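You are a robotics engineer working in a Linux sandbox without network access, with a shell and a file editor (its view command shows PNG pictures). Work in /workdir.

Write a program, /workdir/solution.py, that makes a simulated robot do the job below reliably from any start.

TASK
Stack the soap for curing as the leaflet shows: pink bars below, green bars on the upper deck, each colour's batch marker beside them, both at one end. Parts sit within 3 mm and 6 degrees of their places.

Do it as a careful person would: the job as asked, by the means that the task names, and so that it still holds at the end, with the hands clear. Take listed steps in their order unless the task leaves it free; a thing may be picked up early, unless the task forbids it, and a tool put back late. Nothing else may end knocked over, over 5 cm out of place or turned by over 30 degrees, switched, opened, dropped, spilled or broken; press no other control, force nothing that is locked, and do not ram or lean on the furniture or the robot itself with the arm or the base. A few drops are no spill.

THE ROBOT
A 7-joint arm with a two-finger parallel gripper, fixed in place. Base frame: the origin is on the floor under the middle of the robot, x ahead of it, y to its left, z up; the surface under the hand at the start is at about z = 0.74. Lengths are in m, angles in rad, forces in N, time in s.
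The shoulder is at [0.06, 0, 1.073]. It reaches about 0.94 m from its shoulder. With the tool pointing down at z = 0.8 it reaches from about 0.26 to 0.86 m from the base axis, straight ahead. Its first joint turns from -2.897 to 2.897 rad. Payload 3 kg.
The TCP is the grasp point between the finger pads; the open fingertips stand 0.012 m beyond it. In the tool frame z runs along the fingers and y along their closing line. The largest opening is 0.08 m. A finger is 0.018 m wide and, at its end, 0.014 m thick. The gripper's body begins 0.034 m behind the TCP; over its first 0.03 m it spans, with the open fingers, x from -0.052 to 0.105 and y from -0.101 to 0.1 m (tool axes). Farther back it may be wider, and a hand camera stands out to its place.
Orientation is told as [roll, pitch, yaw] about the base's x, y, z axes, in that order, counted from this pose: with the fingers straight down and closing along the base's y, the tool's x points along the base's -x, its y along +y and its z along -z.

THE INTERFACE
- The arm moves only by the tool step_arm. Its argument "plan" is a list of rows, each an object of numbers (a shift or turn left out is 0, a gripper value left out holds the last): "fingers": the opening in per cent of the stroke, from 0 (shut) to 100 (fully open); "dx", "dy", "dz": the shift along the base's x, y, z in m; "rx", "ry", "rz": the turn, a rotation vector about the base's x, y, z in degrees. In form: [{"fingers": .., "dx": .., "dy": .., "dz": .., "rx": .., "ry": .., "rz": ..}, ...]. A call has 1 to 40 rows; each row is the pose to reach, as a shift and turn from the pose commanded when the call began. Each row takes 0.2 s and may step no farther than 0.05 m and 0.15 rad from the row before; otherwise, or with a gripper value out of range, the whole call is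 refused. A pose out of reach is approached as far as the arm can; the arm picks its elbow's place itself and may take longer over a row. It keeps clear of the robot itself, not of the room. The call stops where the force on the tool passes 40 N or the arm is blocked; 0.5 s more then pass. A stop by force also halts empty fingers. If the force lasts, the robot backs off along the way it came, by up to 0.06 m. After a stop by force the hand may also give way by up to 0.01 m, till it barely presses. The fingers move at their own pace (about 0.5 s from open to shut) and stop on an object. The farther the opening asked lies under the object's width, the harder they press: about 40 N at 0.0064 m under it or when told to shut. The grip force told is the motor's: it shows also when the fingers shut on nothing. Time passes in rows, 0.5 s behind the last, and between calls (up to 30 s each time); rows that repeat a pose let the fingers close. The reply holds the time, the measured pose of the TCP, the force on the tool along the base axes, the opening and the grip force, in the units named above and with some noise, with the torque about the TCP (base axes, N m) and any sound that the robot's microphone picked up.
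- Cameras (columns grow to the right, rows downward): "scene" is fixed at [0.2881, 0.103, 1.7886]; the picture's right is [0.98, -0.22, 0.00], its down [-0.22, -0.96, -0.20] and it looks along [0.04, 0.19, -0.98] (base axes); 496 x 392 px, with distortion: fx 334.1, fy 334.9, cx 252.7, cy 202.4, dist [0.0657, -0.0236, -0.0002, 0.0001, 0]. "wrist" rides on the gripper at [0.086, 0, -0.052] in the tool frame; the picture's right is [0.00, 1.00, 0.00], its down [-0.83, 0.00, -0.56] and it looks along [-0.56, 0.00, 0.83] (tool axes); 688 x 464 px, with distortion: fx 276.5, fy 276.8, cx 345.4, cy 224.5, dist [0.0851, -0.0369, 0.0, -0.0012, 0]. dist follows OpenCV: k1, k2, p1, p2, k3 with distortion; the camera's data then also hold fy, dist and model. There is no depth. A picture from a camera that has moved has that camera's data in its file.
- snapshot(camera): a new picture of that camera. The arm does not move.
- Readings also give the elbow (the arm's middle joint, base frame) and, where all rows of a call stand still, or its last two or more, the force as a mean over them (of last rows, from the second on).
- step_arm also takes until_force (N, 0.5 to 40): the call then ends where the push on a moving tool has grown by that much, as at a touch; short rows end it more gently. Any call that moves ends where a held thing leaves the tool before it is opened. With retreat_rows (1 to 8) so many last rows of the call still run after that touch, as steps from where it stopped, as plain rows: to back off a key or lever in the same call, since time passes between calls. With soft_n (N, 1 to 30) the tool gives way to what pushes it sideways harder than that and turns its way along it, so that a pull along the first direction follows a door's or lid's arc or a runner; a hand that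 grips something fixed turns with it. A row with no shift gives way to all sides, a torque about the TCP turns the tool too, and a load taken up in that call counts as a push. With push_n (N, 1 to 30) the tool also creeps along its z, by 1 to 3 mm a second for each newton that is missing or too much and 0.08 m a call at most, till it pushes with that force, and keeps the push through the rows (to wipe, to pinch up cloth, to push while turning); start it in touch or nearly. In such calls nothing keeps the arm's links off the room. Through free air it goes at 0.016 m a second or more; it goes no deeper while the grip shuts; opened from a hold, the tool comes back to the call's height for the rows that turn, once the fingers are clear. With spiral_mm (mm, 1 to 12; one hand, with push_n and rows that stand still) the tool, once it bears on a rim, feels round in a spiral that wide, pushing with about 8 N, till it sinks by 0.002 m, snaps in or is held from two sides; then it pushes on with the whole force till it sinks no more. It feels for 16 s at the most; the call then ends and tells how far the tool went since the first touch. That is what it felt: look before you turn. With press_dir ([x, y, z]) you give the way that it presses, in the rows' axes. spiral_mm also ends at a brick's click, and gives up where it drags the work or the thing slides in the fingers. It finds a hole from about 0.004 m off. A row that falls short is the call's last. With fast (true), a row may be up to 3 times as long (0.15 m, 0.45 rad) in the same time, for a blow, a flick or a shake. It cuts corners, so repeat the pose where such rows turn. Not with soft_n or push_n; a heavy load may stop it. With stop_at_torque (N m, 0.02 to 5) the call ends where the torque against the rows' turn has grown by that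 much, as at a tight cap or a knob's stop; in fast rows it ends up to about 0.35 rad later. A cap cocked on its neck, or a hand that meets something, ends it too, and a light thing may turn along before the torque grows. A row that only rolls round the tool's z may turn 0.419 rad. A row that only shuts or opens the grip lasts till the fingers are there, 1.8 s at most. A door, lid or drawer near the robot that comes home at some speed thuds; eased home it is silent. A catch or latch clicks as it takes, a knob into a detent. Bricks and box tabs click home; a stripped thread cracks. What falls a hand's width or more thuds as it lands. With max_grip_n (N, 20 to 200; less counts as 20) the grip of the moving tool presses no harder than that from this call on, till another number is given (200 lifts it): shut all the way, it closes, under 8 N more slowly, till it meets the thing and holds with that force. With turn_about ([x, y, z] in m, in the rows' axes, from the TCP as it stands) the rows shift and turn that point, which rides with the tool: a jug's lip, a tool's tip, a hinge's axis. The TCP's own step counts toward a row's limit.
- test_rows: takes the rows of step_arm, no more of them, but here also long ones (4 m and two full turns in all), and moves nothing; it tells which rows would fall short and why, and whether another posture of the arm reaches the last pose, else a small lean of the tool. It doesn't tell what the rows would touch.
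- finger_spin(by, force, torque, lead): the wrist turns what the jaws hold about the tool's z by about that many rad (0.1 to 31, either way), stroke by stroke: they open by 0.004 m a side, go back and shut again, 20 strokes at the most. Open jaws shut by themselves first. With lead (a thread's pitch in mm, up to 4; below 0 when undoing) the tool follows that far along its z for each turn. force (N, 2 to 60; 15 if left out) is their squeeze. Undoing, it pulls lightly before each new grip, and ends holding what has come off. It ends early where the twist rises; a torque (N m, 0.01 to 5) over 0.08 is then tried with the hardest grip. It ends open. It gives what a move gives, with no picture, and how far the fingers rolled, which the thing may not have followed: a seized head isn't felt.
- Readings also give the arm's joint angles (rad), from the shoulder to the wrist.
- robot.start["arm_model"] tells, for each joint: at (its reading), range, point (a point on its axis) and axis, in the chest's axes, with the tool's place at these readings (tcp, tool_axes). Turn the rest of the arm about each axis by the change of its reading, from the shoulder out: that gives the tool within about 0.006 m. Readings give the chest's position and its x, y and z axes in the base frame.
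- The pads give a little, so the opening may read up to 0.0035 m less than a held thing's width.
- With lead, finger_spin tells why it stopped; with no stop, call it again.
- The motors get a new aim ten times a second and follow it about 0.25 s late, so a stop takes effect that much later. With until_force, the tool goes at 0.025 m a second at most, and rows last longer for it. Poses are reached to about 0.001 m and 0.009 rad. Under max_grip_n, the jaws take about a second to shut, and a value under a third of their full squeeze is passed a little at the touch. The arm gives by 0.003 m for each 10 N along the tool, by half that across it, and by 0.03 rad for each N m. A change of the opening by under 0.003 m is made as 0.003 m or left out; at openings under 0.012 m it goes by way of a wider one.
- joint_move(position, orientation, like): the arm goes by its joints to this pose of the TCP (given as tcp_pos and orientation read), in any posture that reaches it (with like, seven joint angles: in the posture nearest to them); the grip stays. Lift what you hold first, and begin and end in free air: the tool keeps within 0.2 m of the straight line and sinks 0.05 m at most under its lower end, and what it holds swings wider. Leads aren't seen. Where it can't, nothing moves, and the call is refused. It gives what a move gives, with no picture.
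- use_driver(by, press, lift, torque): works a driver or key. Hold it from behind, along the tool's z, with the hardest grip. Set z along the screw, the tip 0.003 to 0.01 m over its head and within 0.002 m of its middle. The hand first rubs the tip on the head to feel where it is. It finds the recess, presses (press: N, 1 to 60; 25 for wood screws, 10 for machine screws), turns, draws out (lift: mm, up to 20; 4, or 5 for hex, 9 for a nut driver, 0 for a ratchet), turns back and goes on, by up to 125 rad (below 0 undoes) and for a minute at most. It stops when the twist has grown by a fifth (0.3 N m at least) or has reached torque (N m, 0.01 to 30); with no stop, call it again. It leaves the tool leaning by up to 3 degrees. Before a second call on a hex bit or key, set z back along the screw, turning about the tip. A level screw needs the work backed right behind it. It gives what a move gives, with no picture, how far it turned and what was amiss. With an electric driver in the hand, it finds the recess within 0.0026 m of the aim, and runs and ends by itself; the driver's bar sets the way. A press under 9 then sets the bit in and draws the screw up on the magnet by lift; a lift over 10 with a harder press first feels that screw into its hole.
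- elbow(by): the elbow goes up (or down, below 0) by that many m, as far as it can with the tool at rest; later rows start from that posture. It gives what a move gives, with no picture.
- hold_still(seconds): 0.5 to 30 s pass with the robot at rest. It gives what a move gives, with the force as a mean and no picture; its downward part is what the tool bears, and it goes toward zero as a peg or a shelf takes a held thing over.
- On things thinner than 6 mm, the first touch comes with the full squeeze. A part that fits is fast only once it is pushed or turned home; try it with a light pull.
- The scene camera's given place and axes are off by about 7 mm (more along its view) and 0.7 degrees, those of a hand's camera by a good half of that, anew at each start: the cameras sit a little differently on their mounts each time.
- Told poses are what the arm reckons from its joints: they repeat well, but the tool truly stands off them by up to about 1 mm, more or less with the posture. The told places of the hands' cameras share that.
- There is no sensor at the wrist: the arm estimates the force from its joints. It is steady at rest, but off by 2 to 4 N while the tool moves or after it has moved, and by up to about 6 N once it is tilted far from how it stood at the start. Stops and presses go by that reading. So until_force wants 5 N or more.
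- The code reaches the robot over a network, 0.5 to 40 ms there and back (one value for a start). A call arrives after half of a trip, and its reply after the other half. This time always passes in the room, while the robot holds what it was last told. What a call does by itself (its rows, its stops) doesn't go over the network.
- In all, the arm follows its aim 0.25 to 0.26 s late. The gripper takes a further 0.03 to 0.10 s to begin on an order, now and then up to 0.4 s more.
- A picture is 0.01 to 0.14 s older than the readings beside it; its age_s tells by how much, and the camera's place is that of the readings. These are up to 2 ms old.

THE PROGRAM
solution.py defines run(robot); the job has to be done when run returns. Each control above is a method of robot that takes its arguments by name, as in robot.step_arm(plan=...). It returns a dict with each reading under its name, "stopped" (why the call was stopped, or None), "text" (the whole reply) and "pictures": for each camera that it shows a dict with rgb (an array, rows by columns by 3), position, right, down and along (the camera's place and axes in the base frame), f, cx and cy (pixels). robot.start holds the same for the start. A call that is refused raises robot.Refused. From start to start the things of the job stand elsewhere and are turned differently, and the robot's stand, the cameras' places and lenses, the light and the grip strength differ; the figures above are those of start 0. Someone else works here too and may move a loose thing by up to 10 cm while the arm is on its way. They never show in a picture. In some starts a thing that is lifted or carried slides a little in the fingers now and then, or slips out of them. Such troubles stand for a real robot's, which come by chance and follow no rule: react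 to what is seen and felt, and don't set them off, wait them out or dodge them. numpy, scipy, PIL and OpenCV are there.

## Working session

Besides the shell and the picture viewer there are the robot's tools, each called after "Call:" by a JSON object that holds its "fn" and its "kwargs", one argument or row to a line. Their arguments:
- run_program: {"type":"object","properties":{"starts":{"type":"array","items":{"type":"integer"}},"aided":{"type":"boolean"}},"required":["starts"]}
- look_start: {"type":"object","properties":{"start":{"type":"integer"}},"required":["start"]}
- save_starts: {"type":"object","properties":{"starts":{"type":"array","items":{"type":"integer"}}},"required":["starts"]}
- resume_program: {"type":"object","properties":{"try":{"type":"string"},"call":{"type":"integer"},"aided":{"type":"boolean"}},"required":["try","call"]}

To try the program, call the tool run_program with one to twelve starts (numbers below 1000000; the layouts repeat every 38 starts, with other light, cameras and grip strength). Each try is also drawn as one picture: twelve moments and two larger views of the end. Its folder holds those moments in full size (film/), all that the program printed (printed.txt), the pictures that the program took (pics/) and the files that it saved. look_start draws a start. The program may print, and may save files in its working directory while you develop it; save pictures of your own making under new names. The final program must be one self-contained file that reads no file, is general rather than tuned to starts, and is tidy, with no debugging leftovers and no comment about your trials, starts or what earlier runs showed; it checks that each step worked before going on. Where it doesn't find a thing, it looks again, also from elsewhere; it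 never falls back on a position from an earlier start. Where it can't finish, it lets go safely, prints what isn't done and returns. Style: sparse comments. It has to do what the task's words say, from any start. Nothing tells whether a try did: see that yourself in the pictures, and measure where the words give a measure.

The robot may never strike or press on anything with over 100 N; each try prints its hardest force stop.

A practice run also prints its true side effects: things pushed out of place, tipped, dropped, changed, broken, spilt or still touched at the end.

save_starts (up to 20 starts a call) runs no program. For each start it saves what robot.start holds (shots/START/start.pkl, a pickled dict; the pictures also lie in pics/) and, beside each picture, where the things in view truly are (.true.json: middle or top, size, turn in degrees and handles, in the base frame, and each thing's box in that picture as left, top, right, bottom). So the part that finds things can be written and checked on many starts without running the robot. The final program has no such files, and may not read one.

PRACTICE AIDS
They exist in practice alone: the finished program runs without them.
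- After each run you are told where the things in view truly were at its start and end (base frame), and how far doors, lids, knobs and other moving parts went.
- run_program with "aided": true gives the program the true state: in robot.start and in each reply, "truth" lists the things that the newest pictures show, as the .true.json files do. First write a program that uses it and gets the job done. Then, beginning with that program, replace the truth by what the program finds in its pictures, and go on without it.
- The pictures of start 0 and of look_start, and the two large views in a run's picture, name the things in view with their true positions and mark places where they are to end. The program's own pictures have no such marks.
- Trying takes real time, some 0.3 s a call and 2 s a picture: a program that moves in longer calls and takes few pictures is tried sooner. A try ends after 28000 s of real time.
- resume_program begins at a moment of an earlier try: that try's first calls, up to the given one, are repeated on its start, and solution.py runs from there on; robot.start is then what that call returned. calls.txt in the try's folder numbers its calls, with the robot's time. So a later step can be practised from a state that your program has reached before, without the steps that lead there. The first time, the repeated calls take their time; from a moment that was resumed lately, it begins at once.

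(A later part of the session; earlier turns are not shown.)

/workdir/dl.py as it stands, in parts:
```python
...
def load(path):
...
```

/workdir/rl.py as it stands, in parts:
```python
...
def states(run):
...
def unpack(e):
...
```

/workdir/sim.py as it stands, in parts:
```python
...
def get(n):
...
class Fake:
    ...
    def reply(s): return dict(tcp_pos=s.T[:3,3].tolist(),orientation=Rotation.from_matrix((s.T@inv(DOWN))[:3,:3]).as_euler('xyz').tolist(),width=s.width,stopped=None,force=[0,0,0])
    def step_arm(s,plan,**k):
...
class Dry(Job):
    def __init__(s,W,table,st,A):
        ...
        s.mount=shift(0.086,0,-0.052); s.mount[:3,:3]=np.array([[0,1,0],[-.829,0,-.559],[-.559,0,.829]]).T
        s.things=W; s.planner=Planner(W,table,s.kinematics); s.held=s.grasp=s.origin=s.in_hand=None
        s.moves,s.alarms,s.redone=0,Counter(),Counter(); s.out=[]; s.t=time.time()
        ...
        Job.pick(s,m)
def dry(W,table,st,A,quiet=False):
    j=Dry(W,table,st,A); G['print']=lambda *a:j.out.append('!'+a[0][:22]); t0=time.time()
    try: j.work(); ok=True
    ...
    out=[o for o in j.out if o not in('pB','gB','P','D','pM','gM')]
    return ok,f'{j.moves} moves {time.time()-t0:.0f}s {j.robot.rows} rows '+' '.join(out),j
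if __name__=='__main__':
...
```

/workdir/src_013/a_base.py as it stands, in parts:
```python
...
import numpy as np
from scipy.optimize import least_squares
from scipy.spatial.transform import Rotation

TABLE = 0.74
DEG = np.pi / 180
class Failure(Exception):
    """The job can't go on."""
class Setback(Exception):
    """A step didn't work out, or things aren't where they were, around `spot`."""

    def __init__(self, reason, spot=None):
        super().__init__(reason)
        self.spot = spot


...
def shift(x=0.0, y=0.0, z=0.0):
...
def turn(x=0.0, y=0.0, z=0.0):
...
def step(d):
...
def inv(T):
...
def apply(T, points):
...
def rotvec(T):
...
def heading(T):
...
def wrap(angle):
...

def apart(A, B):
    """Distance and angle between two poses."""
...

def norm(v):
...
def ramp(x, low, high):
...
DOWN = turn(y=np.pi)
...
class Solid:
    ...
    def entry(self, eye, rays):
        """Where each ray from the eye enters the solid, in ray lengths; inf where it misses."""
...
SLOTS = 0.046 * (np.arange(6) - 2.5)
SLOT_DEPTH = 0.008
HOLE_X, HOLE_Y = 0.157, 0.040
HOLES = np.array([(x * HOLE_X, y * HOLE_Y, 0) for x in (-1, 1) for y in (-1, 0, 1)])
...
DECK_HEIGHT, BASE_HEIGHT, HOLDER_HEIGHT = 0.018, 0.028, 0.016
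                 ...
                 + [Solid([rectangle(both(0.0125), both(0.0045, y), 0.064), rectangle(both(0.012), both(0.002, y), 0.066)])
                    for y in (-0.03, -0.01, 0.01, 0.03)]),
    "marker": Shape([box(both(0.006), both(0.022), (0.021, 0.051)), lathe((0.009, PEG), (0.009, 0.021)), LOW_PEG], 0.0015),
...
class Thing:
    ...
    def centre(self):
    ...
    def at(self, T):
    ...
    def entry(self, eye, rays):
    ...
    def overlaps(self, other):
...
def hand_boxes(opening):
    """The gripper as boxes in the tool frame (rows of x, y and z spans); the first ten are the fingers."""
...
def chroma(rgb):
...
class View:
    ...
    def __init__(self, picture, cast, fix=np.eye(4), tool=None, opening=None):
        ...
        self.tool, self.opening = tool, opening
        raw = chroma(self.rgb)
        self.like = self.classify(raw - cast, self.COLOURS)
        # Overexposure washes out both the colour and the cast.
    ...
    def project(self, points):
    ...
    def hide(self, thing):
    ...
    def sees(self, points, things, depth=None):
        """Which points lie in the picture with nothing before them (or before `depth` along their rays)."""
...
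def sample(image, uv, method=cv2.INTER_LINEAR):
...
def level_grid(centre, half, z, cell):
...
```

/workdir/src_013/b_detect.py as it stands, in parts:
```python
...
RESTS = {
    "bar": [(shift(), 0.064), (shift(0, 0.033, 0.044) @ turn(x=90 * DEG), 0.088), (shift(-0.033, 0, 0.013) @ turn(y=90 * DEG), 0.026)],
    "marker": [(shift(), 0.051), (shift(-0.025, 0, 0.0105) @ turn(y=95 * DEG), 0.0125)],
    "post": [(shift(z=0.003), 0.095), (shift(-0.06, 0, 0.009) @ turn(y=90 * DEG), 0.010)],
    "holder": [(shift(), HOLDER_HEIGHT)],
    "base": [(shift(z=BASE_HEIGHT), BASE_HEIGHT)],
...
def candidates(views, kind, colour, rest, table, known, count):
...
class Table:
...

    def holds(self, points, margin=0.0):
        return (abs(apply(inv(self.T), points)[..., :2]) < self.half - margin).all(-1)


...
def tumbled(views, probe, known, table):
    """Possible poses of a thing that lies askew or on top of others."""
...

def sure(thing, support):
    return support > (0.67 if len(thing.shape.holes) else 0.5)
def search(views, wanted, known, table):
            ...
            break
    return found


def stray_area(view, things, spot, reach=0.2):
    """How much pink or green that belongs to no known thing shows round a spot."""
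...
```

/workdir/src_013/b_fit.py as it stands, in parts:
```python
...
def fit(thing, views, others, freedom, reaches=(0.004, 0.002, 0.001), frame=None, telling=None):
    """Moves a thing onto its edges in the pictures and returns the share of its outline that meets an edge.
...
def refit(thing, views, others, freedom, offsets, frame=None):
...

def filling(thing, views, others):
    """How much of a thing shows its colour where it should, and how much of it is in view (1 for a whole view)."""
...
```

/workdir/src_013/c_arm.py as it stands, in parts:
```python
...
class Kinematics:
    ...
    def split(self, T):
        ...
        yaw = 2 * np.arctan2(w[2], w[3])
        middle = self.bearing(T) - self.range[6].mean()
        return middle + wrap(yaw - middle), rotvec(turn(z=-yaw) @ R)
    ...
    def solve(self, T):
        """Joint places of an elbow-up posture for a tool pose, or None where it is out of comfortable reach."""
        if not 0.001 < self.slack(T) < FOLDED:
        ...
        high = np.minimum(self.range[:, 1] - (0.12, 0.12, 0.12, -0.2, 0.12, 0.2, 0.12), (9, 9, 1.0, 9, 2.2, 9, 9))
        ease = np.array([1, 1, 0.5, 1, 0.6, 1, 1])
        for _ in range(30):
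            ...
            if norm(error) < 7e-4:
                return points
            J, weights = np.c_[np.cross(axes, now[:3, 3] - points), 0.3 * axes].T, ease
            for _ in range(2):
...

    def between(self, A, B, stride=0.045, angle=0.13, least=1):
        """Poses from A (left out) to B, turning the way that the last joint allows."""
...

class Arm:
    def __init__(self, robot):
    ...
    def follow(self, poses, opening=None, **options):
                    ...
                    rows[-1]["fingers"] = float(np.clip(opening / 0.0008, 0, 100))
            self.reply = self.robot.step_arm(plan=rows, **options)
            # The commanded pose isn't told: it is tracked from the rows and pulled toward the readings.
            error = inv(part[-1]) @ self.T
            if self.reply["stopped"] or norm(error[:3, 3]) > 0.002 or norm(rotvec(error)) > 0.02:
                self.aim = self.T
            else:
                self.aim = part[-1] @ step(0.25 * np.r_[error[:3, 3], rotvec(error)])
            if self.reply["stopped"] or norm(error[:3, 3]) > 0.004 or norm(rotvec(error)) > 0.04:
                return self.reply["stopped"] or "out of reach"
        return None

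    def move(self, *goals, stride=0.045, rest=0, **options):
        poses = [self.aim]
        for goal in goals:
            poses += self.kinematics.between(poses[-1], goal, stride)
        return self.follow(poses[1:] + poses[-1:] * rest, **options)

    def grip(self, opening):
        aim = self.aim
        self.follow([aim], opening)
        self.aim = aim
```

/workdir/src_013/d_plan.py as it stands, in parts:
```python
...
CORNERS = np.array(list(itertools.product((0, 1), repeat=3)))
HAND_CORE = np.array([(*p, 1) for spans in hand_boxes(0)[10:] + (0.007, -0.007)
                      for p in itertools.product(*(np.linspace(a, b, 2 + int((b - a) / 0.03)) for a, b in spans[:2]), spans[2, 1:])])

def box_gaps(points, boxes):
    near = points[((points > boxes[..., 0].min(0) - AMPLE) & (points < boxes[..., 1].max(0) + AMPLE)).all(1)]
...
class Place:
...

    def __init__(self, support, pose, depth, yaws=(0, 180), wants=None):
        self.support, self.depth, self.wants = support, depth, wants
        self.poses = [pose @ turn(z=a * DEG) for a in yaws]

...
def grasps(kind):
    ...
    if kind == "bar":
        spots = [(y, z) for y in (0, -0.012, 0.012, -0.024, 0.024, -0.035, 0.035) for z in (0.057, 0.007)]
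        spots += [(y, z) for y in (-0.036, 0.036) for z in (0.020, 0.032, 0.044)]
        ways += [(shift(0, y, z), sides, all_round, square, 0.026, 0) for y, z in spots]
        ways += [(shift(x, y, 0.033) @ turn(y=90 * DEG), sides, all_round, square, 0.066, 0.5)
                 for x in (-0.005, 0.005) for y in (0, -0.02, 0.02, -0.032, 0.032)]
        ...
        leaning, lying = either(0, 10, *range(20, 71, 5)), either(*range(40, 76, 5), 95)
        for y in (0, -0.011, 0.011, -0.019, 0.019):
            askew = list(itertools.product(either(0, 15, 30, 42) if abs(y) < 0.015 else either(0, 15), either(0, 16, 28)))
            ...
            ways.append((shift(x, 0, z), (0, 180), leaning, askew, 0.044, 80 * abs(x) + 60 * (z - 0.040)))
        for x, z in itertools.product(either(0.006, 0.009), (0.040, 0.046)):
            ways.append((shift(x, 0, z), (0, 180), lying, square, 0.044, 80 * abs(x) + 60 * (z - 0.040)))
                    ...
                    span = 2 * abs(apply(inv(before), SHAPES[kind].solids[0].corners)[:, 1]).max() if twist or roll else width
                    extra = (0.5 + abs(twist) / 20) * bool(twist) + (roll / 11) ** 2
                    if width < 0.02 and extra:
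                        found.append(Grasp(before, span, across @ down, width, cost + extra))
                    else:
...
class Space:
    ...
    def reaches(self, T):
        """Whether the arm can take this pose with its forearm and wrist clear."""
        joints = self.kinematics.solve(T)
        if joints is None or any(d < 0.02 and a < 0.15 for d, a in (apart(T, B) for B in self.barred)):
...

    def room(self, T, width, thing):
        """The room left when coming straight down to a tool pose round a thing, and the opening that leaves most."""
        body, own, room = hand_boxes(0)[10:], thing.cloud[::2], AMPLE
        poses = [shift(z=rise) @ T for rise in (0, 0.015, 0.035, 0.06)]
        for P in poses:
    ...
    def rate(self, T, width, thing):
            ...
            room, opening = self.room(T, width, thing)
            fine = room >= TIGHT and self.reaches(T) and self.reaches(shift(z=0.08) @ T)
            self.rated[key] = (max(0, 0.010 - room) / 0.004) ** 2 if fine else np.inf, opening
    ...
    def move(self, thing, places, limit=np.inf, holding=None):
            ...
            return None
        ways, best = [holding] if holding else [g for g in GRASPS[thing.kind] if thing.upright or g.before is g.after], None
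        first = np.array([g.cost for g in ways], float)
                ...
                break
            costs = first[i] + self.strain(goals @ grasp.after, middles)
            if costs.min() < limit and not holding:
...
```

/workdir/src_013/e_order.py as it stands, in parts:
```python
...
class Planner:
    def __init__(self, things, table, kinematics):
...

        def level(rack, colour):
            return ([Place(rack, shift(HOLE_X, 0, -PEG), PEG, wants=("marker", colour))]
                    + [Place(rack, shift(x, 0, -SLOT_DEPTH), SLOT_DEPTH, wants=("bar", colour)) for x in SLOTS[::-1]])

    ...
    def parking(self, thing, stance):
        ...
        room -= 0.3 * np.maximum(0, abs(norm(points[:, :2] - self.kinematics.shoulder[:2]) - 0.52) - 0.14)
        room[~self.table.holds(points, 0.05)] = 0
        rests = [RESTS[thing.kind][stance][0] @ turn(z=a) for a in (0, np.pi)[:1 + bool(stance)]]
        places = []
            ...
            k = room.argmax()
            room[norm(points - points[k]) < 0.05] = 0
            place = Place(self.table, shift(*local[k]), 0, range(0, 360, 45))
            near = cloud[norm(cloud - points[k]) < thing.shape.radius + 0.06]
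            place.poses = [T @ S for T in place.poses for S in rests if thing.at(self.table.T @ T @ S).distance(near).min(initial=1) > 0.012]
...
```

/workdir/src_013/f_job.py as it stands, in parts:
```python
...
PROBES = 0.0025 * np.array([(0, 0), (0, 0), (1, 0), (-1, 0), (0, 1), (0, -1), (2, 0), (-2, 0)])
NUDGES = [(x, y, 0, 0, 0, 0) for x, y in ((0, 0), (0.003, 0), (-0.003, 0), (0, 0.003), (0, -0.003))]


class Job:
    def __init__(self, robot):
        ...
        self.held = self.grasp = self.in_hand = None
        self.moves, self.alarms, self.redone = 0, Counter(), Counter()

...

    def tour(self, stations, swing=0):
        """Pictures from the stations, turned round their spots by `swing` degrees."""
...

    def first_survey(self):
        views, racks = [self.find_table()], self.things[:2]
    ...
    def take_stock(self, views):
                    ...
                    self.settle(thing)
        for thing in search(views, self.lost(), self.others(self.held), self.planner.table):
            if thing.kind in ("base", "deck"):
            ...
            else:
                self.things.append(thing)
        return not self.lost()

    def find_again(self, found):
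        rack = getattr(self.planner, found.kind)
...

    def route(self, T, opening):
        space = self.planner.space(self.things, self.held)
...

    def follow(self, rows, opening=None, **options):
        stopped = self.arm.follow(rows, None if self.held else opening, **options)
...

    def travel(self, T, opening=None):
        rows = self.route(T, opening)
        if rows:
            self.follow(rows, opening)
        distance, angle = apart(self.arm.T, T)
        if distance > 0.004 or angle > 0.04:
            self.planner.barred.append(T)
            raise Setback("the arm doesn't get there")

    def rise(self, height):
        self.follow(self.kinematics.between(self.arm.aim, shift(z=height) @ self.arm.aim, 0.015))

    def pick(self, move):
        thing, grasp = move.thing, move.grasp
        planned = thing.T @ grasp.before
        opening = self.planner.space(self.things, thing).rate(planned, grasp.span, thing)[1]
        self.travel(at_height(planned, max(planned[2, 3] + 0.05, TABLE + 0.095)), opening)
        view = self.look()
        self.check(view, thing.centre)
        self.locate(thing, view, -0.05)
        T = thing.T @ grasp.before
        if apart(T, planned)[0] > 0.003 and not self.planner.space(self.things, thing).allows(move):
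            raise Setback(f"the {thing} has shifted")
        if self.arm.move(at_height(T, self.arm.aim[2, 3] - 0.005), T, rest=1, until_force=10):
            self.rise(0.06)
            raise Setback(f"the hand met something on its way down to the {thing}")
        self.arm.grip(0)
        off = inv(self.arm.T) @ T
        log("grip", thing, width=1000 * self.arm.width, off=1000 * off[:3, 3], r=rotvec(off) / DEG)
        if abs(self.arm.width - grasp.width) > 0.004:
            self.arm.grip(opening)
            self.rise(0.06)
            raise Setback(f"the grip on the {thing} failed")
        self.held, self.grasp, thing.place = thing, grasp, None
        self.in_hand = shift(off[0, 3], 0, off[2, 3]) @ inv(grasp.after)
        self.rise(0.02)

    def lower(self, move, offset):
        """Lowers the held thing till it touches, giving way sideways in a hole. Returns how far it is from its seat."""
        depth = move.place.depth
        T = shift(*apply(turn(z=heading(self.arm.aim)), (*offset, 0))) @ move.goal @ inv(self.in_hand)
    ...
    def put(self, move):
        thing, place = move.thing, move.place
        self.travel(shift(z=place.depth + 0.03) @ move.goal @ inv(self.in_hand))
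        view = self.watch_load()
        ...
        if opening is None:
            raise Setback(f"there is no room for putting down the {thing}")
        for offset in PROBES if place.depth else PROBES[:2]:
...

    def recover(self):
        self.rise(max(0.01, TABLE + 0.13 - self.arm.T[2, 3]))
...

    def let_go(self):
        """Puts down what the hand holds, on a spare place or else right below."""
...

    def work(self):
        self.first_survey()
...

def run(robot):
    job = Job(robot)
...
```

View /workdir/v/a.png

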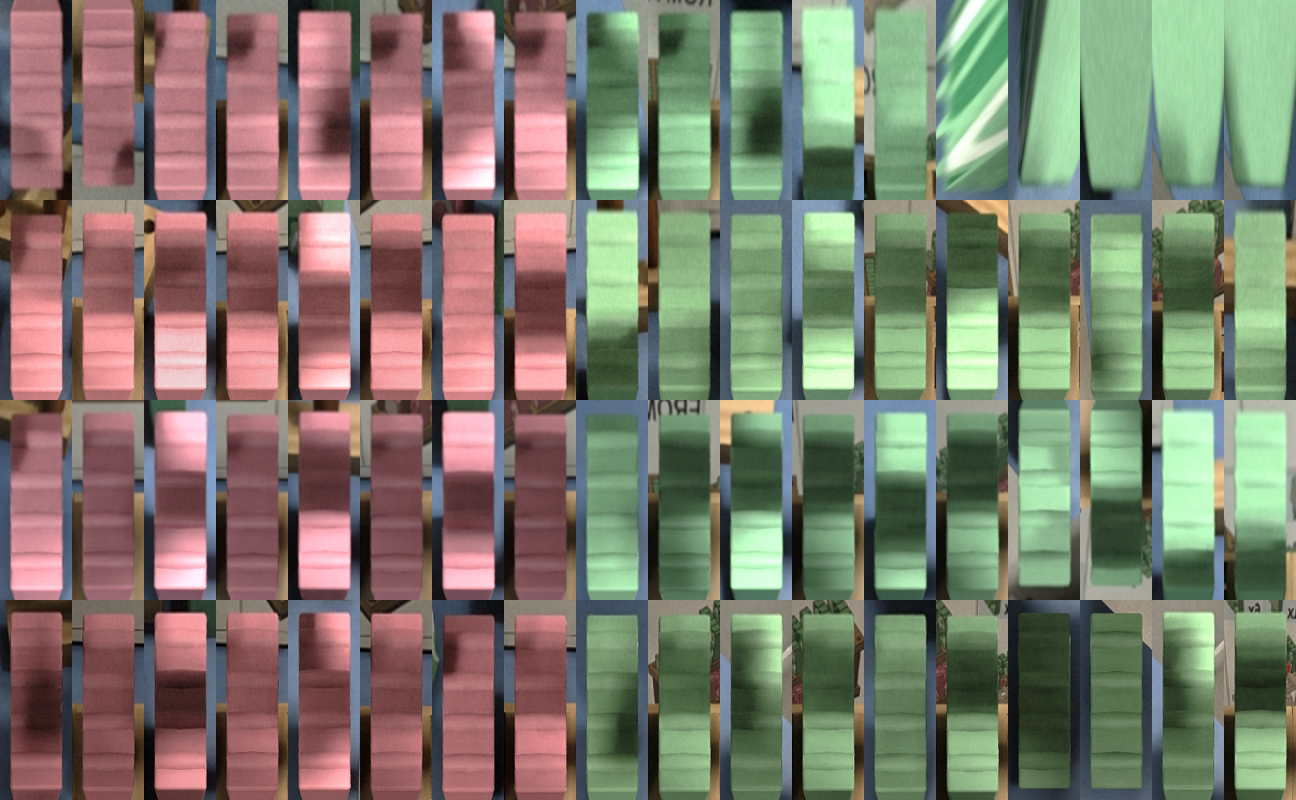

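```bash
cd /workdir; cat > t37.py <<'E'
from rl import *
ys = np.arange(-0.0415, 0.042, 0.001)
def profiles(bar, view, others):
    out=[]
    for x in (-0.013, 0.013):
        sheet = apply(bar.T, [[(x, y, z) for y in ys] for z in np.arange(0.062, 0.0701, 0.0005)])
        uv = view.project(sheet)
        clear = view.sees(sheet[-1], others) & np.isinf(bar.entry(view.eye, sheet[-1] - view.eye))
        colours = sample(view.chroma, uv)
        offset = norm(colours - colours[-1])
        good = clear & (offset[0] > 0.15)
        d=uv[-1]-uv[0]; a=np.gradient(uv[0],axis=0); px=abs(d[:,0]*a[:,1]-d[:,1]*a[:,0]).mean()/norm(a).mean()/8
        if good.mean() > 0.7:
            height = 0.5 * ramp(offset, 0.3*np.median(offset[0]), 0.6*np.median(offset[0])).sum(0)
            height = height - np.polyval(np.polyfit(ys[good], height[good], 1), ys)
            out.append((px, norm(a).mean(), np.where(good,height.clip(-1.5,1.5),0)))
    return out
R=[]
for run in sys.argv[1:]:
    L,S=states(run)
    for i in sorted(S)[9::2]:
        v,W,h=unpack(S[i]); v.chroma=chroma(v.rgb)
        for t in W:
            if t.kind=='bar' and t is not h and t.upright and norm(t.centre-v.eye)<0.45:
                others=[o for o in W if o is not t]
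                if filling(t,[v],others)[1]>0.7 and fit(t,[v],others,ON_TABLE)>0.5:
                    R+=[(run,i,*p) for p in profiles(t,v,others)]
pickle.dump(R,open('/tmp/R.pkl','wb'))
px=np.array([r[2] for r in R]); H=np.array([r[4] for r in R]); print(len(R))
print(np.round(H[px>1].mean(0),1))
wave=np.exp(2j*np.pi*(ys-0.0105)/0.021); A=2*(H@wave)/len(ys)
for lo,hi in ((0,.3),(.3,.5),(.5,.7),(.7,1),(1,1.5),(1.5,9)):
    m=(px>lo)&(px<=hi)
    if m.any(): print(lo,hi,m.sum(),'cos',np.round(np.percentile(A[m].real,[2,10,50,90]),2),'sin',np.round(np.percentile(A[m].imag,[2,10,50,90,98]),2))
E
python t37.py 013_start57 013_start53 013_start42 013_start50
```

```text
271
[-0.6 -0.5 -0.6 -0.5 -0.6 -0.5 -0.2  0.1  0.5  0.7  0.8  0.8  0.6  0.3
 -0.1 -0.3 -0.5 -0.5 -0.5 -0.6 -0.5 -0.5 -0.6 -0.5 -0.5 -0.4 -0.3  0.1
  0.4  0.7  0.9  1.   0.9  0.7  0.3 -0.2 -0.5 -0.5 -0.5 -0.5 -0.5 -0.4
 -0.4 -0.4 -0.3 -0.2 -0.1  0.1  0.4  0.7  0.9  1.   0.9  0.7  0.4 -0.1
 -0.3 -0.3 -0.4 -0.4 -0.4 -0.4 -0.4 -0.4 -0.4 -0.4 -0.3 -0.2  0.2  0.4
  0.8  0.8  0.8  0.8  0.5  0.  -0.3 -0.5 -0.6 -0.6 -0.5 -0.5 -0.4 -0.4]
0 0.3 37 cos [-0.38 -0.19 -0.01  0.23] sin [-0.5  -0.4  -0.06  0.14  0.43]
0.3 0.5 96 cos [-0.43 -0.28 -0.    0.32] sin [-0.54 -0.33 -0.09  0.16  0.24]
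0.5 0.7 15 cos [0.08 0.18 0.55 0.65] sin [-0.33 -0.16  0.06  0.3   0.41]
0.7 1 29 cos [0.18 0.32 0.6  0.78] sin [-0.42 -0.26  0.02  0.2   0.27]
1 1.5 29 cos [0.12 0.18 0.72 0.92] sin [-0.52 -0.3  -0.12  0.16  0.23]
1.5 9 65 cos [0.11 0.21 0.68 0.96] sin [-0.67 -0.51 -0.18  0.12  0.33]
```

```bash
cd /workdir; grep "^\[32[3-6]\]\|^\[39[2-5]\]" runs/013_start44/log.txt | cut -c1-150; python - <<'E'
import pickle
L=pickle.load(open('/workdir/runs/013_start44/log.pkl','rb'))
for i in (323,324,325,326): print(i,L[i][0],{k:v for k,v in L[i][1].items() if k!='plan'},L[i][1]['plan'][-1],L[i][2]['tcp_pos'],L[i][2]['stopped'])
import collections,re,glob
c=collections.Counter()
for f in glob.glob('/workdir/runs/013*/log.pkl'):
    for n,k,r in pickle.load(open(f,'rb')):
        if n=='step_arm':
            for l in r['text'].split('\n'):
                if ':' not in l or l.split(':')[0] not in r or 'stop' in l: c[re.sub(r'[-\d.]+','#',l)[:170]]+=1
for k,v in c.most_common(): print(v,k)
E
```

```text
[324] down green bar off=(-0.0 0.0 -13.0) r=(-0.1 0.1 0.2) touched=True short=-0.40 f=(-4.9 -1.5 7.0)
[326] ** the arm stopped: out of reach; looking again
[393] down green bar off=(-0.5 -0.1 -12.9) r=(-0.2 0.0 -0.1) touched=False short=-0.30 f=(-1.1 -2.4 5.5)
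[395] ** the arm stopped: out of reach; looking again
323 step_arm {} {'dx': -8.62351326347266e-07, 'dy': -8.230177756868295e-05, 'dz': -0.024824258569061453, 'rx': -0.012964711429010418, 'ry': -0.0292881145370943, 'rz': 0.04053928321075521} [0.5773, 0.4223, 0.9434] None
324 step_arm {'until_force': 8} {'dx': -8.623513262362437e-07, 'dy': -7.301777568635703e-06, 'dz': -0.017402224292815682, 'rx': -0.012964711428994758, 'ry': -0.02928811453711321, 'rz': 0.04053928321074449} [0.5778, 0.4224, 0.93] None
325 step_arm {} {'dx': 0.0, 'dy': 0.0, 'dz': 0.0, 'rx': 0.0, 'ry': 0.0, 'rz': 0.0, 'fingers': 44.99999999999999} [0.5779, 0.4223, 0.93] None
326 step_arm {} {'dx': 0.0, 'dy': 0.0, 'dz': 0.050000000000000044, 'rx': 8.916975223743416e-15, 'ry': -1.0811304574932173e-14, 'rz': 3.1723719862715187e-15} [0.5769, 0.4221, 0.976] None
186 stopped in row #: the force on the tool changed by as much as was asked; the commanded pose now lies on the row's line, as far along as the tool got
77 stops so far: #
12 the forearm leant on something, up to # N
5 stopped in row #: the held thing left the tool; the commanded pose is now the measured one
5 stopped in row #: the arm was blocked (forearm on something outside); the commanded pose is now the measured one
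```

```bash
cd /workdir; python - <<'E'
import pickle,glob
for f in sorted(glob.glob('/workdir/runs/0*/log.pkl')):
    out=[(i,[l for l in r['text'].split('\n') if 'leant' in l][0][-12:]) for i,(n,k,r) in enumerate(pickle.load(open(f,'rb'))) if 'leant' in r.get('text','')]
    if out: print(f,out)
E
python - <<'E'
import re
p='/workdir/src/a_base.py'; s=open(p).read()
s=s.replace('''    """A step didn't work out, or things aren't where they were, around `spot`."""

    def __init__(self, reason, spot=None):
        super().__init__(reason)
        self.spot = spot
''','''    """A step didn't work out, or things aren't where they were."""


class Misfit(Setback):
    """The held thing sits in the hand otherwise than its move allows."""
''')
s=s.replace('''from scipy.optimize import least_squares
from scipy.spatial.transform import Rotation
''','''from scipy import ndimage, sparse
from scipy.optimize import least_squares
from scipy.spatial import cKDTree
from scipy.spatial.transform import Rotation
''')
s=s.replace('''def apart(A, B):''','''def backed(tool, distance):
    """A tool pose drawn back as nearly upward as it can be along its pads."""
    way = (0, 0, 1) - tool[2, 1] * tool[:3, 1]
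    return shift(*(distance * way / norm(way))) @ tool


def apart(A, B):''')
s=s.replace('''for y in (-0.03, -0.01, 0.01, 0.03)]),''','''for y in RIDGES]),''')
s=s.replace('''SLOT_DEPTH = 0.008
''','''RIDGES = 0.021 * (np.arange(4) - 1.5)
SLOT_DEPTH = 0.008
''')
s=s.replace('''        raw = chroma(self.rgb)
        self.like''','''        self.chroma = raw = chroma(self.rgb)
        self.like''')
open(p,'w').write(s)

p='/workdir/src/c_arm.py'; s=open(p).read()
s=s.replace('''"""Joint places of an elbow-up posture for a tool pose, or None where it is out of comfortable reach."""''','''"""Joint places and axes of an elbow-up posture for a tool pose, or None where it is out of comfortable reach."""''')
s=s.replace("ease = np.array([1, 1, 0.5, 1, 0.6, 1, 1])","ease = np.array([1, 1, 0.1, 1, 1, 1, 1])")
s=s.replace("                return points\n","                return points, axes\n")
old=s[s.index("    def between(self"):s.index("class Arm:")]
new='''    def blend(self, A, B, shares):
        """The tool's turns at shares of the way from A to B, going round the way that the last joint allows."""
        (yaw_a, lean_a), (yaw_b, lean_b) = self.split(A), self.split(B)
        return [turn(z=yaw_a + k * (yaw_b - yaw_a)) @ turn(*(lean_a + k * (lean_b - lean_a))) @ DOWN for k in shares]

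    def sweep(self, A, B):
        (yaw_a, lean_a), (yaw_b, lean_b) = self.split(A), self.split(B)
        return np.hypot(yaw_b - yaw_a, norm(lean_b - lean_a))

    def between(self, A, B, stride=0.045, angle=0.13, least=1):
        """Poses from A (left out) to B."""
        way = B[:3, 3] - A[:3, 3]
        n = max(least, int(np.ceil(max(norm(way) / stride, self.sweep(A, B) / angle))))
        shares = np.arange(1, n + 1) / n
        return [shift(*(A[:3, 3] + k * way)) @ R for k, R in zip(shares, self.blend(A, B, shares))]


'''
s=s.replace(old,new)
old=s[s.index("            self.reply = self.robot.step_arm"):s.index("    def move(self")]
new='''            try:
                self.reply = self.robot.step_arm(plan=rows, **options)
            except self.robot.Refused as refusal:
                return str(refusal)
            # The commanded pose isn't told: it is tracked from the rows and, in free air, pulled toward the readings.
            error = inv(part[-1]) @ self.T
            distance, angle = apart(part[-1], self.T)
            if self.reply["stopped"] or distance > 0.008 or angle > 0.05:
                self.aim = self.T
                return self.reply["stopped"] or "out of reach"
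            pull = 0 if options else 1 if distance > 0.002 or angle > 0.02 else 0.25
            self.aim = part[-1] @ step(pull * np.r_[error[:3, 3], rotvec(error)])
        return None

    def lift_elbow(self):
        posture = self.kinematics.solve(self.T)
        if posture and norm(posture[0][3] - self.reply["elbow"]) > 0.03:
            try:
                self.reply = self.robot.elbow(by=0.2)
            except self.robot.Refused:
                pass

'''
s=s.replace(old,new)
open(p,'w').write(s)

p='/workdir/src/d_plan.py'; s=open(p).read()
old=s[s.index("HAND_CORE ="):s.index("def box_gaps")]
new='''

def box_points(boxes, spacing):
    return np.array([p for spans in boxes for p in itertools.product(*(np.linspace(a, b, 2 + int((b - a) / spacing)) for a, b in spans))])


HAND_CORE = np.array([(*p, 1) for spans in hand_boxes(0)[10:] + (0.007, -0.007)
                      for p in itertools.product(*(np.linspace(a, b, 2 + int((b - a) / 0.03)) for a, b in spans[:2]), spans[2, 1:])])


'''
s=s.replace(old,new.lstrip('\n').join(['\n\n','']))
s=s.replace('''    def __init__(self, support, pose, depth, yaws=(0, 180), wants=None):
        self.support, self.depth, self.wants = support, depth, wants
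''','''    def __init__(self, support, pose, depth, yaws=(0, 180), wants=None, cost=0.0):
        self.support, self.depth, self.wants, self.cost = support, depth, wants, cost
''')
old=s[s.index('        spots = [(y, z) for y in (0, -0.012'):s.index('        ways += [(shift(x, y, 0.033)')]
new='''        for y, z in itertools.product(either(0, 0.012, 0.024, 0.035), (0.007, 0.020, 0.032, 0.044, 0.057)):
            shallow = min(0.044 - abs(y), z, 0.064 - z) < 0.015
            ways.append((shift(0, y, z), sides, all_round, square, 0.026, 1.2 * shallow))
'''
s=s.replace(old,new)
old=s[s.index('        for y in (0, -0.011, 0.011'):s.index('        for x, z in itertools.product(either(0.006')]
new='''        for y, z in [(0, 0.038)] + [(y, 0.043) for y in either(0, 0.011, 0.019)]:
            askew = list(itertools.product(either(0, 15, 30, 42) if abs(y) < 0.015 else either(0, 15), either(0, 16, 28)))
            ways.append((shift(0, y, z), sides, leaning, askew, 0.012, 40 * abs(y) + 60 * (z - 0.034)))
        for x, z in itertools.product(either(0, 0.008), (0.034, 0.040, 0.046)):
            askew = list(itertools.product(either(0, 10), either(0, 10)))
            ways.append((shift(x, 0, z), (0, 180), leaning, askew, 0.044, 80 * abs(x) + 60 * (z - 0.034)))
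'''
s=s.replace(old,new)
old=s[s.index('                    extra = (0.5 + abs(twist)'):s.index('    return found')]
new='''                    extra = (0.5 + abs(twist) / 20) * bool(twist) + (roll / 11) ** 2
                    found.append(Grasp(before, span, across @ down if extra else before, width, cost + extra))
'''
s=s.replace(old,new)
old=s[s.index('        joints = self.kinematics.solve(T)'):s.index('    def room(self')]
new='''        posture = self.kinematics.solve(T)
        if posture is None or any(d < 0.02 and a < 0.25 for d, a in (apart(T, B) for B in self.barred)):
            return False
        joints, axes = posture
        balls = [(joints[5] - s * axes[4], 0.08) for s in (0, 0.08, 0.16, 0.24, 0.32)] + [(joints[6], 0.07)]
        # The forearm bulges to one side.
        balls += [(joints[5] - s * axes[4] + 0.08 * axes[5], 0.066) for s in (0, 0.06, 0.12, 0.17)]
        return all(p[2] - r > TABLE and (norm(self.near(p[None], r) - p) > r).all() for p, r in balls)

'''
s=s.replace(old,new)
s=s.replace("when coming straight down to a tool pose","when coming down to a tool pose")
s=s.replace("poses = [shift(z=rise) @ T for rise in (0, 0.015, 0.035, 0.06)]","poses = [backed(T, rise) for rise in (0, 0.015, 0.035, 0.06)]")
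s=s.replace("self.reaches(shift(z=0.08) @ T)","self.reaches(backed(T, 0.08))")
s=s.replace('''[g for g in GRASPS[thing.kind] if thing.upright or g.before is g.after], None''','''[g for g in GRASPS[thing.kind] if standing or g.before is g.after], None''')
s=s.replace('''        ways, best = [holding]''','''        standing = thing.upright and thing.T[2, 3] < TABLE + 0.002
        ways, best = [holding]''')
s=s.replace("costs = first[i] + self.strain(goals @ grasp.after, middles)","costs = first[i] + self.strain(goals @ grasp.after, middles) + [place.cost for place, _ in targets]")
s+='''
    def clear_heights(self, frame, spots, clouds):
        """For each cloud that rides with the tool, the lowest tool height at each spot (whole cells from a level frame)."""
        cell, half = 0.004, 300
        ground = apply(inv(self.table.T) @ frame, level_grid((0, 0), half * cell, 0, cell).swapaxes(0, 1))
        relief, cloud = np.where(ground[..., 1] > self.table.half[1], 2.0, TABLE), np.vstack(self.clouds)
        np.maximum.at(relief, tuple(np.round(apply(inv(frame), cloud)[:, :2] / cell + half).astype(int).T), cloud[:, 2])
        relief = cv2.dilate(relief, cv2.getStructuringElement(cv2.MORPH_ELLIPSE, (7, 7))).astype(np.float32)
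        flat, heights = np.array([len(relief), 1]), []
        for points in clouds:
            points = points[np.argsort(points[:, 2])] @ frame[:3, :3]
            offsets, lowest = np.unique(np.round(points[:, :2] / cell).astype(int) @ flat, return_index=True)
            under = relief.take(((spots + half) @ flat)[:, None] + offsets, mode="clip")
            heights.append((under - points[lowest, 2].astype(np.float32)).max(1))
        return np.array(heights, float)

    def low_route(self, A, B, opening, load):
        """Rows from A to B that keep a load low and away from the table's edges, where a fall does least harm, or None."""
        kinematics, boxes = self.kinematics, hand_boxes(opening)
        sweep = kinematics.sweep(A, B)
        shares = np.linspace(0, 1, 2 + int(sweep / 0.2))
        turns = np.array(kinematics.blend(A, B, shares))
        frame = shift(*B[:2, 3]) @ turn(z=np.arctan2(B[1, 1], B[0, 1]))
        cells = np.argwhere(np.ones((141, 141))) - 70
        spots = apply(frame, np.c_[0.012 * cells, np.zeros(len(cells))])
        cells, spots = (a[self.table.holds(spots, -0.02)] for a in (cells, spots))
        hand, body = box_points(boxes, 0.012), apply(load[1], load[0].cloud)
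        clouds = [np.vstack([apply(R, hand) - (0, 0, 0.018), apply(R, body) - (0, 0, 0.03)]) for R in turns]
        tools = np.repeat(turns[:, None], len(spots), 1)
        tools[..., :3, 3] = spots
        tools[..., 2, 3] = self.clear_heights(frame, 3 * cells, clouds)
        slack = kinematics.slack(tools)
        k, i = np.nonzero((slack > 0.003) & (slack < FOLDED - 0.005))
        if len(k) < 100:
            return None
        nodes, z = np.c_[k, cells[i]], tools[k, i, 2, 3]
        a, b = cKDTree(nodes).query_pairs(1.8, output_type="ndarray").T
        beside = z.copy()
        np.maximum.at(beside, np.r_[a, b], z[np.r_[b, a]])
        fall = (z + beside) / 2 + np.array([apply(R, body)[:, 2].min() for R in turns])[k] - TABLE
        risk = (1 + (fall / 0.04) ** 2) * (1 + 4 * ramp(self.table.margin(spots)[i] - 0.6 * fall, 0.06, 0))
        lengths = norm((nodes[a] - nodes[b]) * (0.03, 0.012, 0.012)) + abs(z[a] - z[b])
        graph = sparse.coo_matrix((lengths * (risk[a] + risk[b]), (a, b)), (len(z), len(z)))
        ends = [np.r_[n, (inv(frame) @ T)[:2, 3] / 0.012] for n, T in ((0, A), (len(turns) - 1, B))]
        path, last = [norm(nodes - ends[0]).argmin()], norm(nodes - ends[1]).argmin()
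        onward = sparse.csgraph.dijkstra(graph, False, last, True)[1]
        while onward[path[-1]] >= 0:
            path.append(onward[path[-1]])
        if norm(nodes[[path[0], path[-1]]] - ends).max() > 0.9:
            return None
        track = np.c_[shares[k], spots[i, :2], z][path[:1] + path + path[-1:]]
        track[:, 3] = ndimage.grey_closing(ndimage.maximum_filter1d(track[:, 3], 3), 11, mode="nearest")
        track[:, :3] = ndimage.gaussian_filter1d(track[:, :3], 1.2, 0, mode="nearest")
        track[[0, -1]] = [(n, *T[:2, 3], max(T[2, 3], track[-n, 3])) for n, T in ((0, A), (1, B))]
        moves = np.diff(track, axis=0)
        times = np.r_[0, np.cumsum(np.maximum(norm(moves[:, 1:]) / 0.03, abs(moves[:, 0]) * sweep / 0.12) + 1e-6)]

        def poses(count):
            values = np.array([np.interp(np.linspace(0, times[-1], count + 1), times, column) for column in track.T])
            return [shift(*p) @ R for p, R in zip(values[1:].T, kinematics.blend(A, B, values[0]))]

        def gap(T):
            return min(self.gaps(T, boxes).min(), self.gaps(T @ load[1], load[0].boxes).min())

        across, least = poses(int(times[-1]) + 1), min(0.008, gap(A), gap(B)) - 0.003
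        up, down = kinematics.between(A, across[0], 0.03), kinematics.between(across[-1], B, 0.03)
        if all(gap(T) > least for T in up + poses(2 * len(across)) + down) and all(self.reaches(T) for T in across):
            return up + across + across[-1:] + down + down[-1:]
        return None
'''
open(p,'w').write(s)

p='/workdir/src/b_detect.py'; s=open(p).read()
s=s.replace('''    def holds(self, points, margin=0.0):
        return (abs(apply(inv(self.T), points)[..., :2]) < self.half - margin).all(-1)
''','''    def margin(self, points):
        return (self.half - abs(apply(inv(self.T), points)[..., :2])).min(-1)

    def holds(self, points, margin=0.0):
        return self.margin(points) > margin
''')
open(p,'w').write(s)

p='/workdir/src/e_order.py'; s=open(p).read()
s=s.replace('''for x in SLOTS[::-1]])''','''for x in SLOTS[[5, 3, 1, 4, 2, 0]]])''')
s=s.replace('''        def level(rack, colour):
''','''        def level(rack, colour):
            # Every other slot comes first: without neighbours, a bar can be held farther down.
''')
s=s.replace('''        room[~self.table.holds(points, 0.05)] = 0
''','''        room = np.minimum(room, self.table.margin(points) - 0.02)
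''')
s=s.replace('''            room[norm(points - points[k]) < 0.05] = 0
            place = Place(self.table, shift(*local[k]), 0, range(0, 360, 45))
''','''            place = Place(self.table, shift(*local[k]), 0, range(0, 360, 45), cost=1.5 * ramp(room[k], 0.1, 0.03))
            room[norm(points - points[k]) < 0.05] = 0
''')
open(p,'w').write(s)
E
sed -n 1,22p src/d_plan.py
```

```text
# ---------------------------------------------------------------- clearance, grasps and routes

AMPLE, TIGHT = 0.025, 0.004
CORNERS = np.array(list(itertools.product((0, 1), repeat=3)))


def box_points(boxes, spacing):
    return np.array([p for spans in boxes for p in itertools.product(*(np.linspace(a, b, 2 + int((b - a) / spacing)) for a, b in spans))])


HAND_CORE = np.array([(*p, 1) for spans in hand_boxes(0)[10:] + (0.007, -0.007)
                      for p in itertools.product(*(np.linspace(a, b, 2 + int((b - a) / 0.03)) for a, b in spans[:2]), spans[2, 1:])])


def box_gaps(points, boxes):
    near = points[((points > boxes[..., 0].min(0) - AMPLE) & (points < boxes[..., 1].max(0) + AMPLE)).all(1)]
    outside = np.maximum(np.maximum(boxes[:, None, :, 0] - near, near - boxes[:, None, :, 1]), 0)
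    return np.sqrt((outside ** 2).sum(-1).min(1, initial=AMPLE ** 2))

Traceback (most recent call last):
  File "<stdin>", line 3, in <module>
ValueError: too many values to unpack (expected 3)
```

```bash
cd /workdir; python - <<'E'
import pickle,glob
for f in sorted(glob.glob('/workdir/runs/01*/log.pkl')):
    out=[(i,[l for l in r['text'].split('\n') if 'leant' in l][0][-6:]) for i,(n,k,r) in enumerate(pickle.load(open(f,'rb'))) if 'leant' in r.get('text','')]
    if out: print(f,out)
E
python - <<'E'
p='/workdir/src/b_fit.py'; s=open(p).read()
s=s.replace('''def filling(thing''','''def ridge_evidence(bar, views, others):
    """Positive if the outline of a bar's top shows the ridges, negative if it is straight."""
    ys, evidence = np.arange(-0.0415, 0.042, 0.001), 0.0
    for view, x in itertools.product(views, (-0.013, 0.013)):
        sheet = apply(bar.T, [[(x, y, z) for y in ys] for z in np.arange(0.0615, 0.07, 0.0005)])
        uv = view.project(sheet)
        colours = sample(view.chroma, uv)
        change = norm(colours - colours[-1])
        good = view.sees(sheet[-1], others) & np.isinf(bar.entry(view.eye, sheet[-1] - view.eye)) & (change[0] > 0.15)
        if good.mean() > 0.7:
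            heights = 0.5 * ramp(change / np.median(change[0]), 0.3, 0.6).sum(0)
            shapes = [0 * ys] + [1.4 * ramp(abs(ys[:, None] - RIDGES - d).min(1), 0.0045, 0.0015) for d in 0.001 * np.arange(-2, 3)]
            errors = [np.polyfit(ys[good], (heights - shape)[good], 1, full=True)[1][0] / good.sum() + 0.03 for shape in shapes]
            across, along = uv[-1, 42] - uv[0, 42], uv[0, 43] - uv[0, 41]
            pixels = abs(np.linalg.det([across, along])) / norm(along)
            evidence += ramp(pixels, 3, 5.5) * np.log(errors[0] / min(errors[1:]))
    return evidence


def right_way_up(bar, views, others):
    """A bar's pose, turned over if its ridges are on the other side."""
    other = bar.at(bar.T @ shift(z=0.066) @ turn(y=np.pi))
    fit(other, views, others, ON_TABLE, (0.002, 0.001))
    log("ridges", bar, a=ridge_evidence(bar, views, others), b=ridge_evidence(other, views, others))
    return max(bar, other, key=lambda t: ridge_evidence(t, views, others) + 0.3 * t.upright).T


def filling(thing''')
open(p,'w').write(s)

p='/workdir/src/b_detect.py'; s=open(p).read()
old=s[s.index('def sure(thing'):s.index('def stray_area')]
new='''def can_rest(thing, known):
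    """Whether a thing touches another or stands firmly on the table."""
    cloud = thing.cloud
    feet = cloud[cloud[:, 2] < TABLE + 0.004, :2].astype(np.float32)
    return (any(t.distance(cloud).min() < 0.004 for t in known)
            or len(feet) > 2 and cv2.pointPolygonTest(cv2.convexHull(feet), tuple(thing.centre[:2]), True) > -0.003)


def sure(thing, support):
    return support > (0.67 if len(thing.shape.holes) else 0.5)


def search(views, wanted, known, table):
    """Looks for things, given as a list of (kind, colour), besides the known ones. Returns each found with whether it was plain to see."""
    wanted, found = list(wanted), {}
    for attempt in range(4):
        taken = known + list(found)
        offers = sorted((offer for kind, colour in set(wanted) for rest in RESTS[kind][:3 if attempt else 1]
                         for offer in candidates(views, kind, colour, rest, table, taken, wanted.count((kind, colour)) + 2)),
                        key=lambda offer: -offer[0])
        likely, rated = [], []
        for score, thing in offers:
            if score > 0.5 and not any(thing.overlaps(t) for t in taken + likely):
                likely.append(thing)
        if attempt > 1:
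            offers += [(0, thing) for sort in set(wanted) for thing in tumbled(views, Thing(*sort, None), taken, table)
                       if can_rest(thing, taken + [t for t in likely if not t.overlaps(thing)])]
        for score, thing in offers:
            if not any(thing.overlaps(t) for t in taken):
                others = taken + [t for t in likely if t is not thing and not t.overlaps(thing)]
                support = fit(thing, views, others, ON_TABLE)
                if attempt and score and support > 0.25:
                    support = refit(thing, views, others, ON_TABLE, 2 * NUDGES)
                fill, seen = filling(thing, views, others)
                if attempt:
                    log("offer", thing, at=1000 * thing.centre, z=thing.T[2, :3], score=score, sup=support, fill=fill, seen=seen)
                passable = attempt > 1 and support > (0.3 if thing.kind == "bar" else 0.4)
                if (sure(thing, support) or passable) and fill > 0.45 and seen > 0.6:
                    rated.append((support * fill + 0.04 * bool(score), thing))
        for _, thing in sorted(rated, key=lambda r: -r[0]):
            if thing.sort in wanted and not any(thing.overlaps(t) for t in known + list(found)):
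                wanted.remove(thing.sort)
                found[thing] = attempt == 0
        if not wanted:
            break
    return found


'''
s=s.replace(old,new)
open(p,'w').write(s)

p='/workdir/src/b_fit.py'; s=open(p).read()
s+='''NUDGES = 0.003 * np.array([(x, y, 0, 0, 0, 0) for x, y in ((0, 0), (1, 0), (-1, 0), (0, 1), (0, -1))])
'''
open(p,'w').write(s)

p='/workdir/src/f_job.py'; s=open(p).read()
s=s.replace('''NUDGES = [(x, y, 0, 0, 0, 0) for x, y in ((0, 0), (0.003, 0), (-0.003, 0), (0, 0.003), (0, -0.003))]
''','')
old=s[s.index('    def tour(self'):s.index('    def first_survey')]
new='''    def visit(self, spot, yaw, height, pitches):
        """A picture of a spot from about this side and height, in a list that is empty if the hand can't go there."""
        space = self.planner.space(self.things, self.held)
        for rise, pitch in itertools.product((0, 0.06, 0.12), pitches):
            T = self.viewpoint(spot, yaw, height + rise, pitch * DEG)
            if space.reaches(T) and space.gaps(T, hand_boxes(0.08)).min() > 0.02 and (rows := self.route(T, 0.08)):
                self.follow(rows, 0.08)
                view = self.look()
                if self.held:
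                    view.hide(self.held)
                return [view]
        return []

    def tour(self, stations, swing=0):
        """Pictures from the stations, turned round their spots by `swing` degrees."""
        base = self.planner.base.T @ shift(z=-BASE_HEIGHT)
        return [view for spot, yaw, height in stations
                for view in self.visit(apply(base, spot), heading(base) + (yaw + swing) * DEG, height, (12, 0, -12, -24))]

    def examine(self, thing, views):
        """Finds a thing anew from close by, from all sides."""
        self.things.append(thing)
        middle = self.kinematics.bearing(thing.T)
        yaws = sorted(middle + wrap(heading(thing.T) + a * DEG - middle) for a in (0, 90, 180, 270))
        close = [view for yaw in yaws for view in self.visit(thing.centre, yaw, 0.19, (0, -12, 12, -24, 24))]
        self.things.remove(thing)
        views, others = close + views * (len(close) < 3), self.others(self.held)
        for found in search(views, [thing.sort], others, self.planner.table):
            if found.kind == "bar":
                found.T = right_way_up(found, views, others)
            log("examined", found, n=len(close), at=1000 * found.centre, z=found.T[2, :3])
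            self.things.append(found)

'''
s=s.replace(old,new)
old=s[s.index('        for thing in search(views, self.lost()'):s.index('    def find_again')]
new='''        doubtful = []
        for thing, plain in search(views, self.lost(), self.others(self.held), self.planner.table).items():
            if thing.kind in ("base", "deck"):
                self.find_again(thing)
            else:
                self.things.append(thing)
                doubtful += [thing] * (not plain or self.begun)
        for thing in doubtful:
            self.examine(thing, views)
        return not self.lost()

'''
s=s.replace(old,new)
s=s.replace('''        self.things.append(thing)
        middle = self''','''        middle = self''')
s=s.replace("self.moves, self.alarms, self.redone = 0, Counter(), Counter()","self.begun, self.moves, self.alarms, self.redone = False, 0, Counter(), Counter()")
old=s[s.index('    def route(self'):s.index('    def follow(self')]
new='''    def route(self, T, opening, low=False):
        space = self.planner.space(self.things, self.held)
        if not self.held:
            return space.route(self.arm.aim, T, max(opening, self.arm.width))
        carry = self.arm.aim, T, self.arm.width, (self.held.shape, self.in_hand)
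        return low and space.low_route(*carry) or space.route(*carry)

'''
s=s.replace(old,new)
old=s[s.index('    def travel(self'):s.index('    def lower(self')]
new='''    def travel(self, T, opening=None):
        awkward = -T[2, 2] < np.cos(22 * DEG) or self.kinematics.slack(T) < 0.06
        if awkward:
            self.arm.lift_elbow()
        rows = self.route(T, opening, low=True)
        log("travel", self.held, rows=len(rows or ()), top=1000 * max(P[2, 3] for P in rows or [T]))
        stopped = rows and self.arm.follow(rows, None if self.held else opening)
        self.mind_load()
        distance, angle = apart(self.arm.T, T)
        if stopped or distance > 0.006 or angle > 0.04:
            self.planner.barred.append(T)
            raise Setback(f"the arm doesn't get there: {stopped or 'no free way'}")
        if awkward:
            self.arm.lift_elbow()

    def rise(self, height):
        self.follow(self.kinematics.between(self.arm.aim, backed(self.arm.aim, height), 0.015))

    def pick(self, move):
        thing, grasp = move.thing, move.grasp
        planned = thing.T @ grasp.before
        opening = self.planner.space(self.things, thing).rate(planned, grasp.span, thing)[1]
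        hover = np.clip(thing.cloud[:, 2].max() + 0.045 - planned[2, 3], max(0.05, TABLE + 0.095 - planned[2, 3]), 0.08)
        self.travel(backed(planned, hover), opening)
        view = self.look()
        self.check(view, thing.centre)
        self.locate(thing, view, -0.05)
        T = thing.T @ grasp.before
        if apart(T, planned)[0] > 0.003 and not self.planner.space(self.things, thing).allows(move):
            raise Setback(f"the {thing} has shifted")
        if self.arm.move(backed(T, hover - 0.005), T, rest=1, until_force=10):
            self.planner.barred.append(T)
            self.rise(0.06)
            raise Setback(f"the hand met something on its way down to the {thing}")
        self.arm.grip(0)
        off = inv(self.arm.T) @ T
        log("grip", thing, width=1000 * self.arm.width, off=1000 * off[:3, 3], r=rotvec(off) / DEG, lean=np.arccos(-T[2, 2]) / DEG, at=1000 * grasp.after[:3, 3])
        if abs(self.arm.width - grasp.width) > 0.004:
            self.arm.grip(opening)
            self.rise(0.06)
            raise Setback(f"the grip on the {thing} failed")
        self.held, self.grasp, thing.place = thing, grasp, None
        self.in_hand = shift(off[0, 3], 0, off[2, 3]) @ inv(grasp.after)
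        self.rise(0.025)

'''
s=s.replace(old,new)
s=s.replace('''shift(z=place.depth + 0.03) @ move.goal''','''shift(z=place.depth + 0.032) @ move.goal''')
s=s.replace('''raise Setback(f"there is no room for putting down the {thing}")''','''raise Misfit(f"the {thing} has turned in the fingers")''')
old=s[s.index('    def recover(self'):s.index('    def let_go')]
new='''    def recover(self, again):
        self.rise(max(0.01, TABLE + 0.13 - self.arm.T[2, 3]))
        if self.held and (again or self.held is self.planner.deck):
            self.put_aside()
        self.survey()

'''
s=s.replace(old,new)
old=s[s.index('    def work(self'):s.index('def run(robot)')]
new='''    def next_move(self):
        try:
            return self.planner.next_move(self.held, self.holding())
        except Failure:
            if not self.planner.barred:
                raise
            self.planner.barred.clear()
            return self.next_move()

    def work(self):
        self.first_survey()
        self.begun, setbacks, unsure = True, Counter(), False
        while self.moves < 70 and setbacks[self.moves] < 6:
            try:
                if unsure:
                    self.recover(setbacks[self.moves] in (2, 4))
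                    unsure = False
                if not any(self.planner.missing()):
                    for view in self.tour(STACK_VIEWS):
                        self.check(view, self.planner.deck.centre)
                    return
                move = self.next_move()
                log("MOVE", move.thing, cost=move.cost, to=move.place.wants or getattr(move.place.support, "kind", "table"))
                if not self.held:
                    self.pick(move)
                self.put(move)
            except Setback as setback:
                print(f"Setback: {setback}.")
                setbacks[self.moves] += 1
                unsure = unsure or not isinstance(setback, Misfit)
        raise Failure("too many setbacks")


'''
s=s.replace(old,new)
open(p,'w').write(s)
E
sh build.sh; sed -i 's/s.held=s.grasp=s.origin=s.in_hand=None/s.held=s.grasp=s.in_hand=None; s.arm.lift_elbow=lambda:None/' sim.py
cat >> sim.py <<'E'
E
python - <<'E'
p='/workdir/sim.py'; s=open(p).read()
s=s.replace("def dry(","""_low=Space.low_route; LOW=[]
def low(s,A,B,o,load):
    t=time.time(); r=_low(s,A,B,o,load); LOW.append((r,time.time()-t,s,A,B,load)); return r
Space.low_route=low
def dry(""",1)
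s=s.replace("j=Dry(W,table,st,A);","LOW.clear(); j=Dry(W,table,st,A);")
s=s.replace("{j.robot.rows} rows '","{j.robot.rows} rows low {sum(bool(l[0]) for l in LOW)}/{len(LOW)} {np.mean([l[1] for l in LOW]):.1f}s n={np.mean([len(l[0]) for l in LOW if l[0]]):.0f} '")
open(p,'w').write(s)
E
(python sim.py 0 2 &  python sim.py 16 11; wait)
```

```text
/workdir/runs/013_start54/log.pkl [(109, 'o 45 N'), (110, 'to 8 N'), (133, 'o 45 N'), (134, 'to 6 N'), (157, 'o 47 N'), (158, 'to 5 N'), (181, 'o 46 N'), (182, 'to 6 N'), (205, 'o 42 N'), (206, 'to 5 N'), (229, 'o 36 N'), (230, 'o 36 N')]
16 22 moves 19s 1106 rows low 22/22 0.1s n=22 pB4 pB4 pB4 gB>table P>deck pM15/57,55>holder gM/20,20 gB5/15,15 gB7/15,15
0 23 moves 23s 1126 rows low 23/23 0.2s n=23 pB4 pB5 gB/15,15>table P>deck gB>table pM10/25,70>holder pM5/25,25 gB4
11 20 moves 14s 1063 rows low 19/20 0.1s n=25 pM/14,10 pB4 pB5 gB4>table gM/19,10
2 19 moves 13s 986 rows low 19/19 0.1s n=24 pB4 gB4
```

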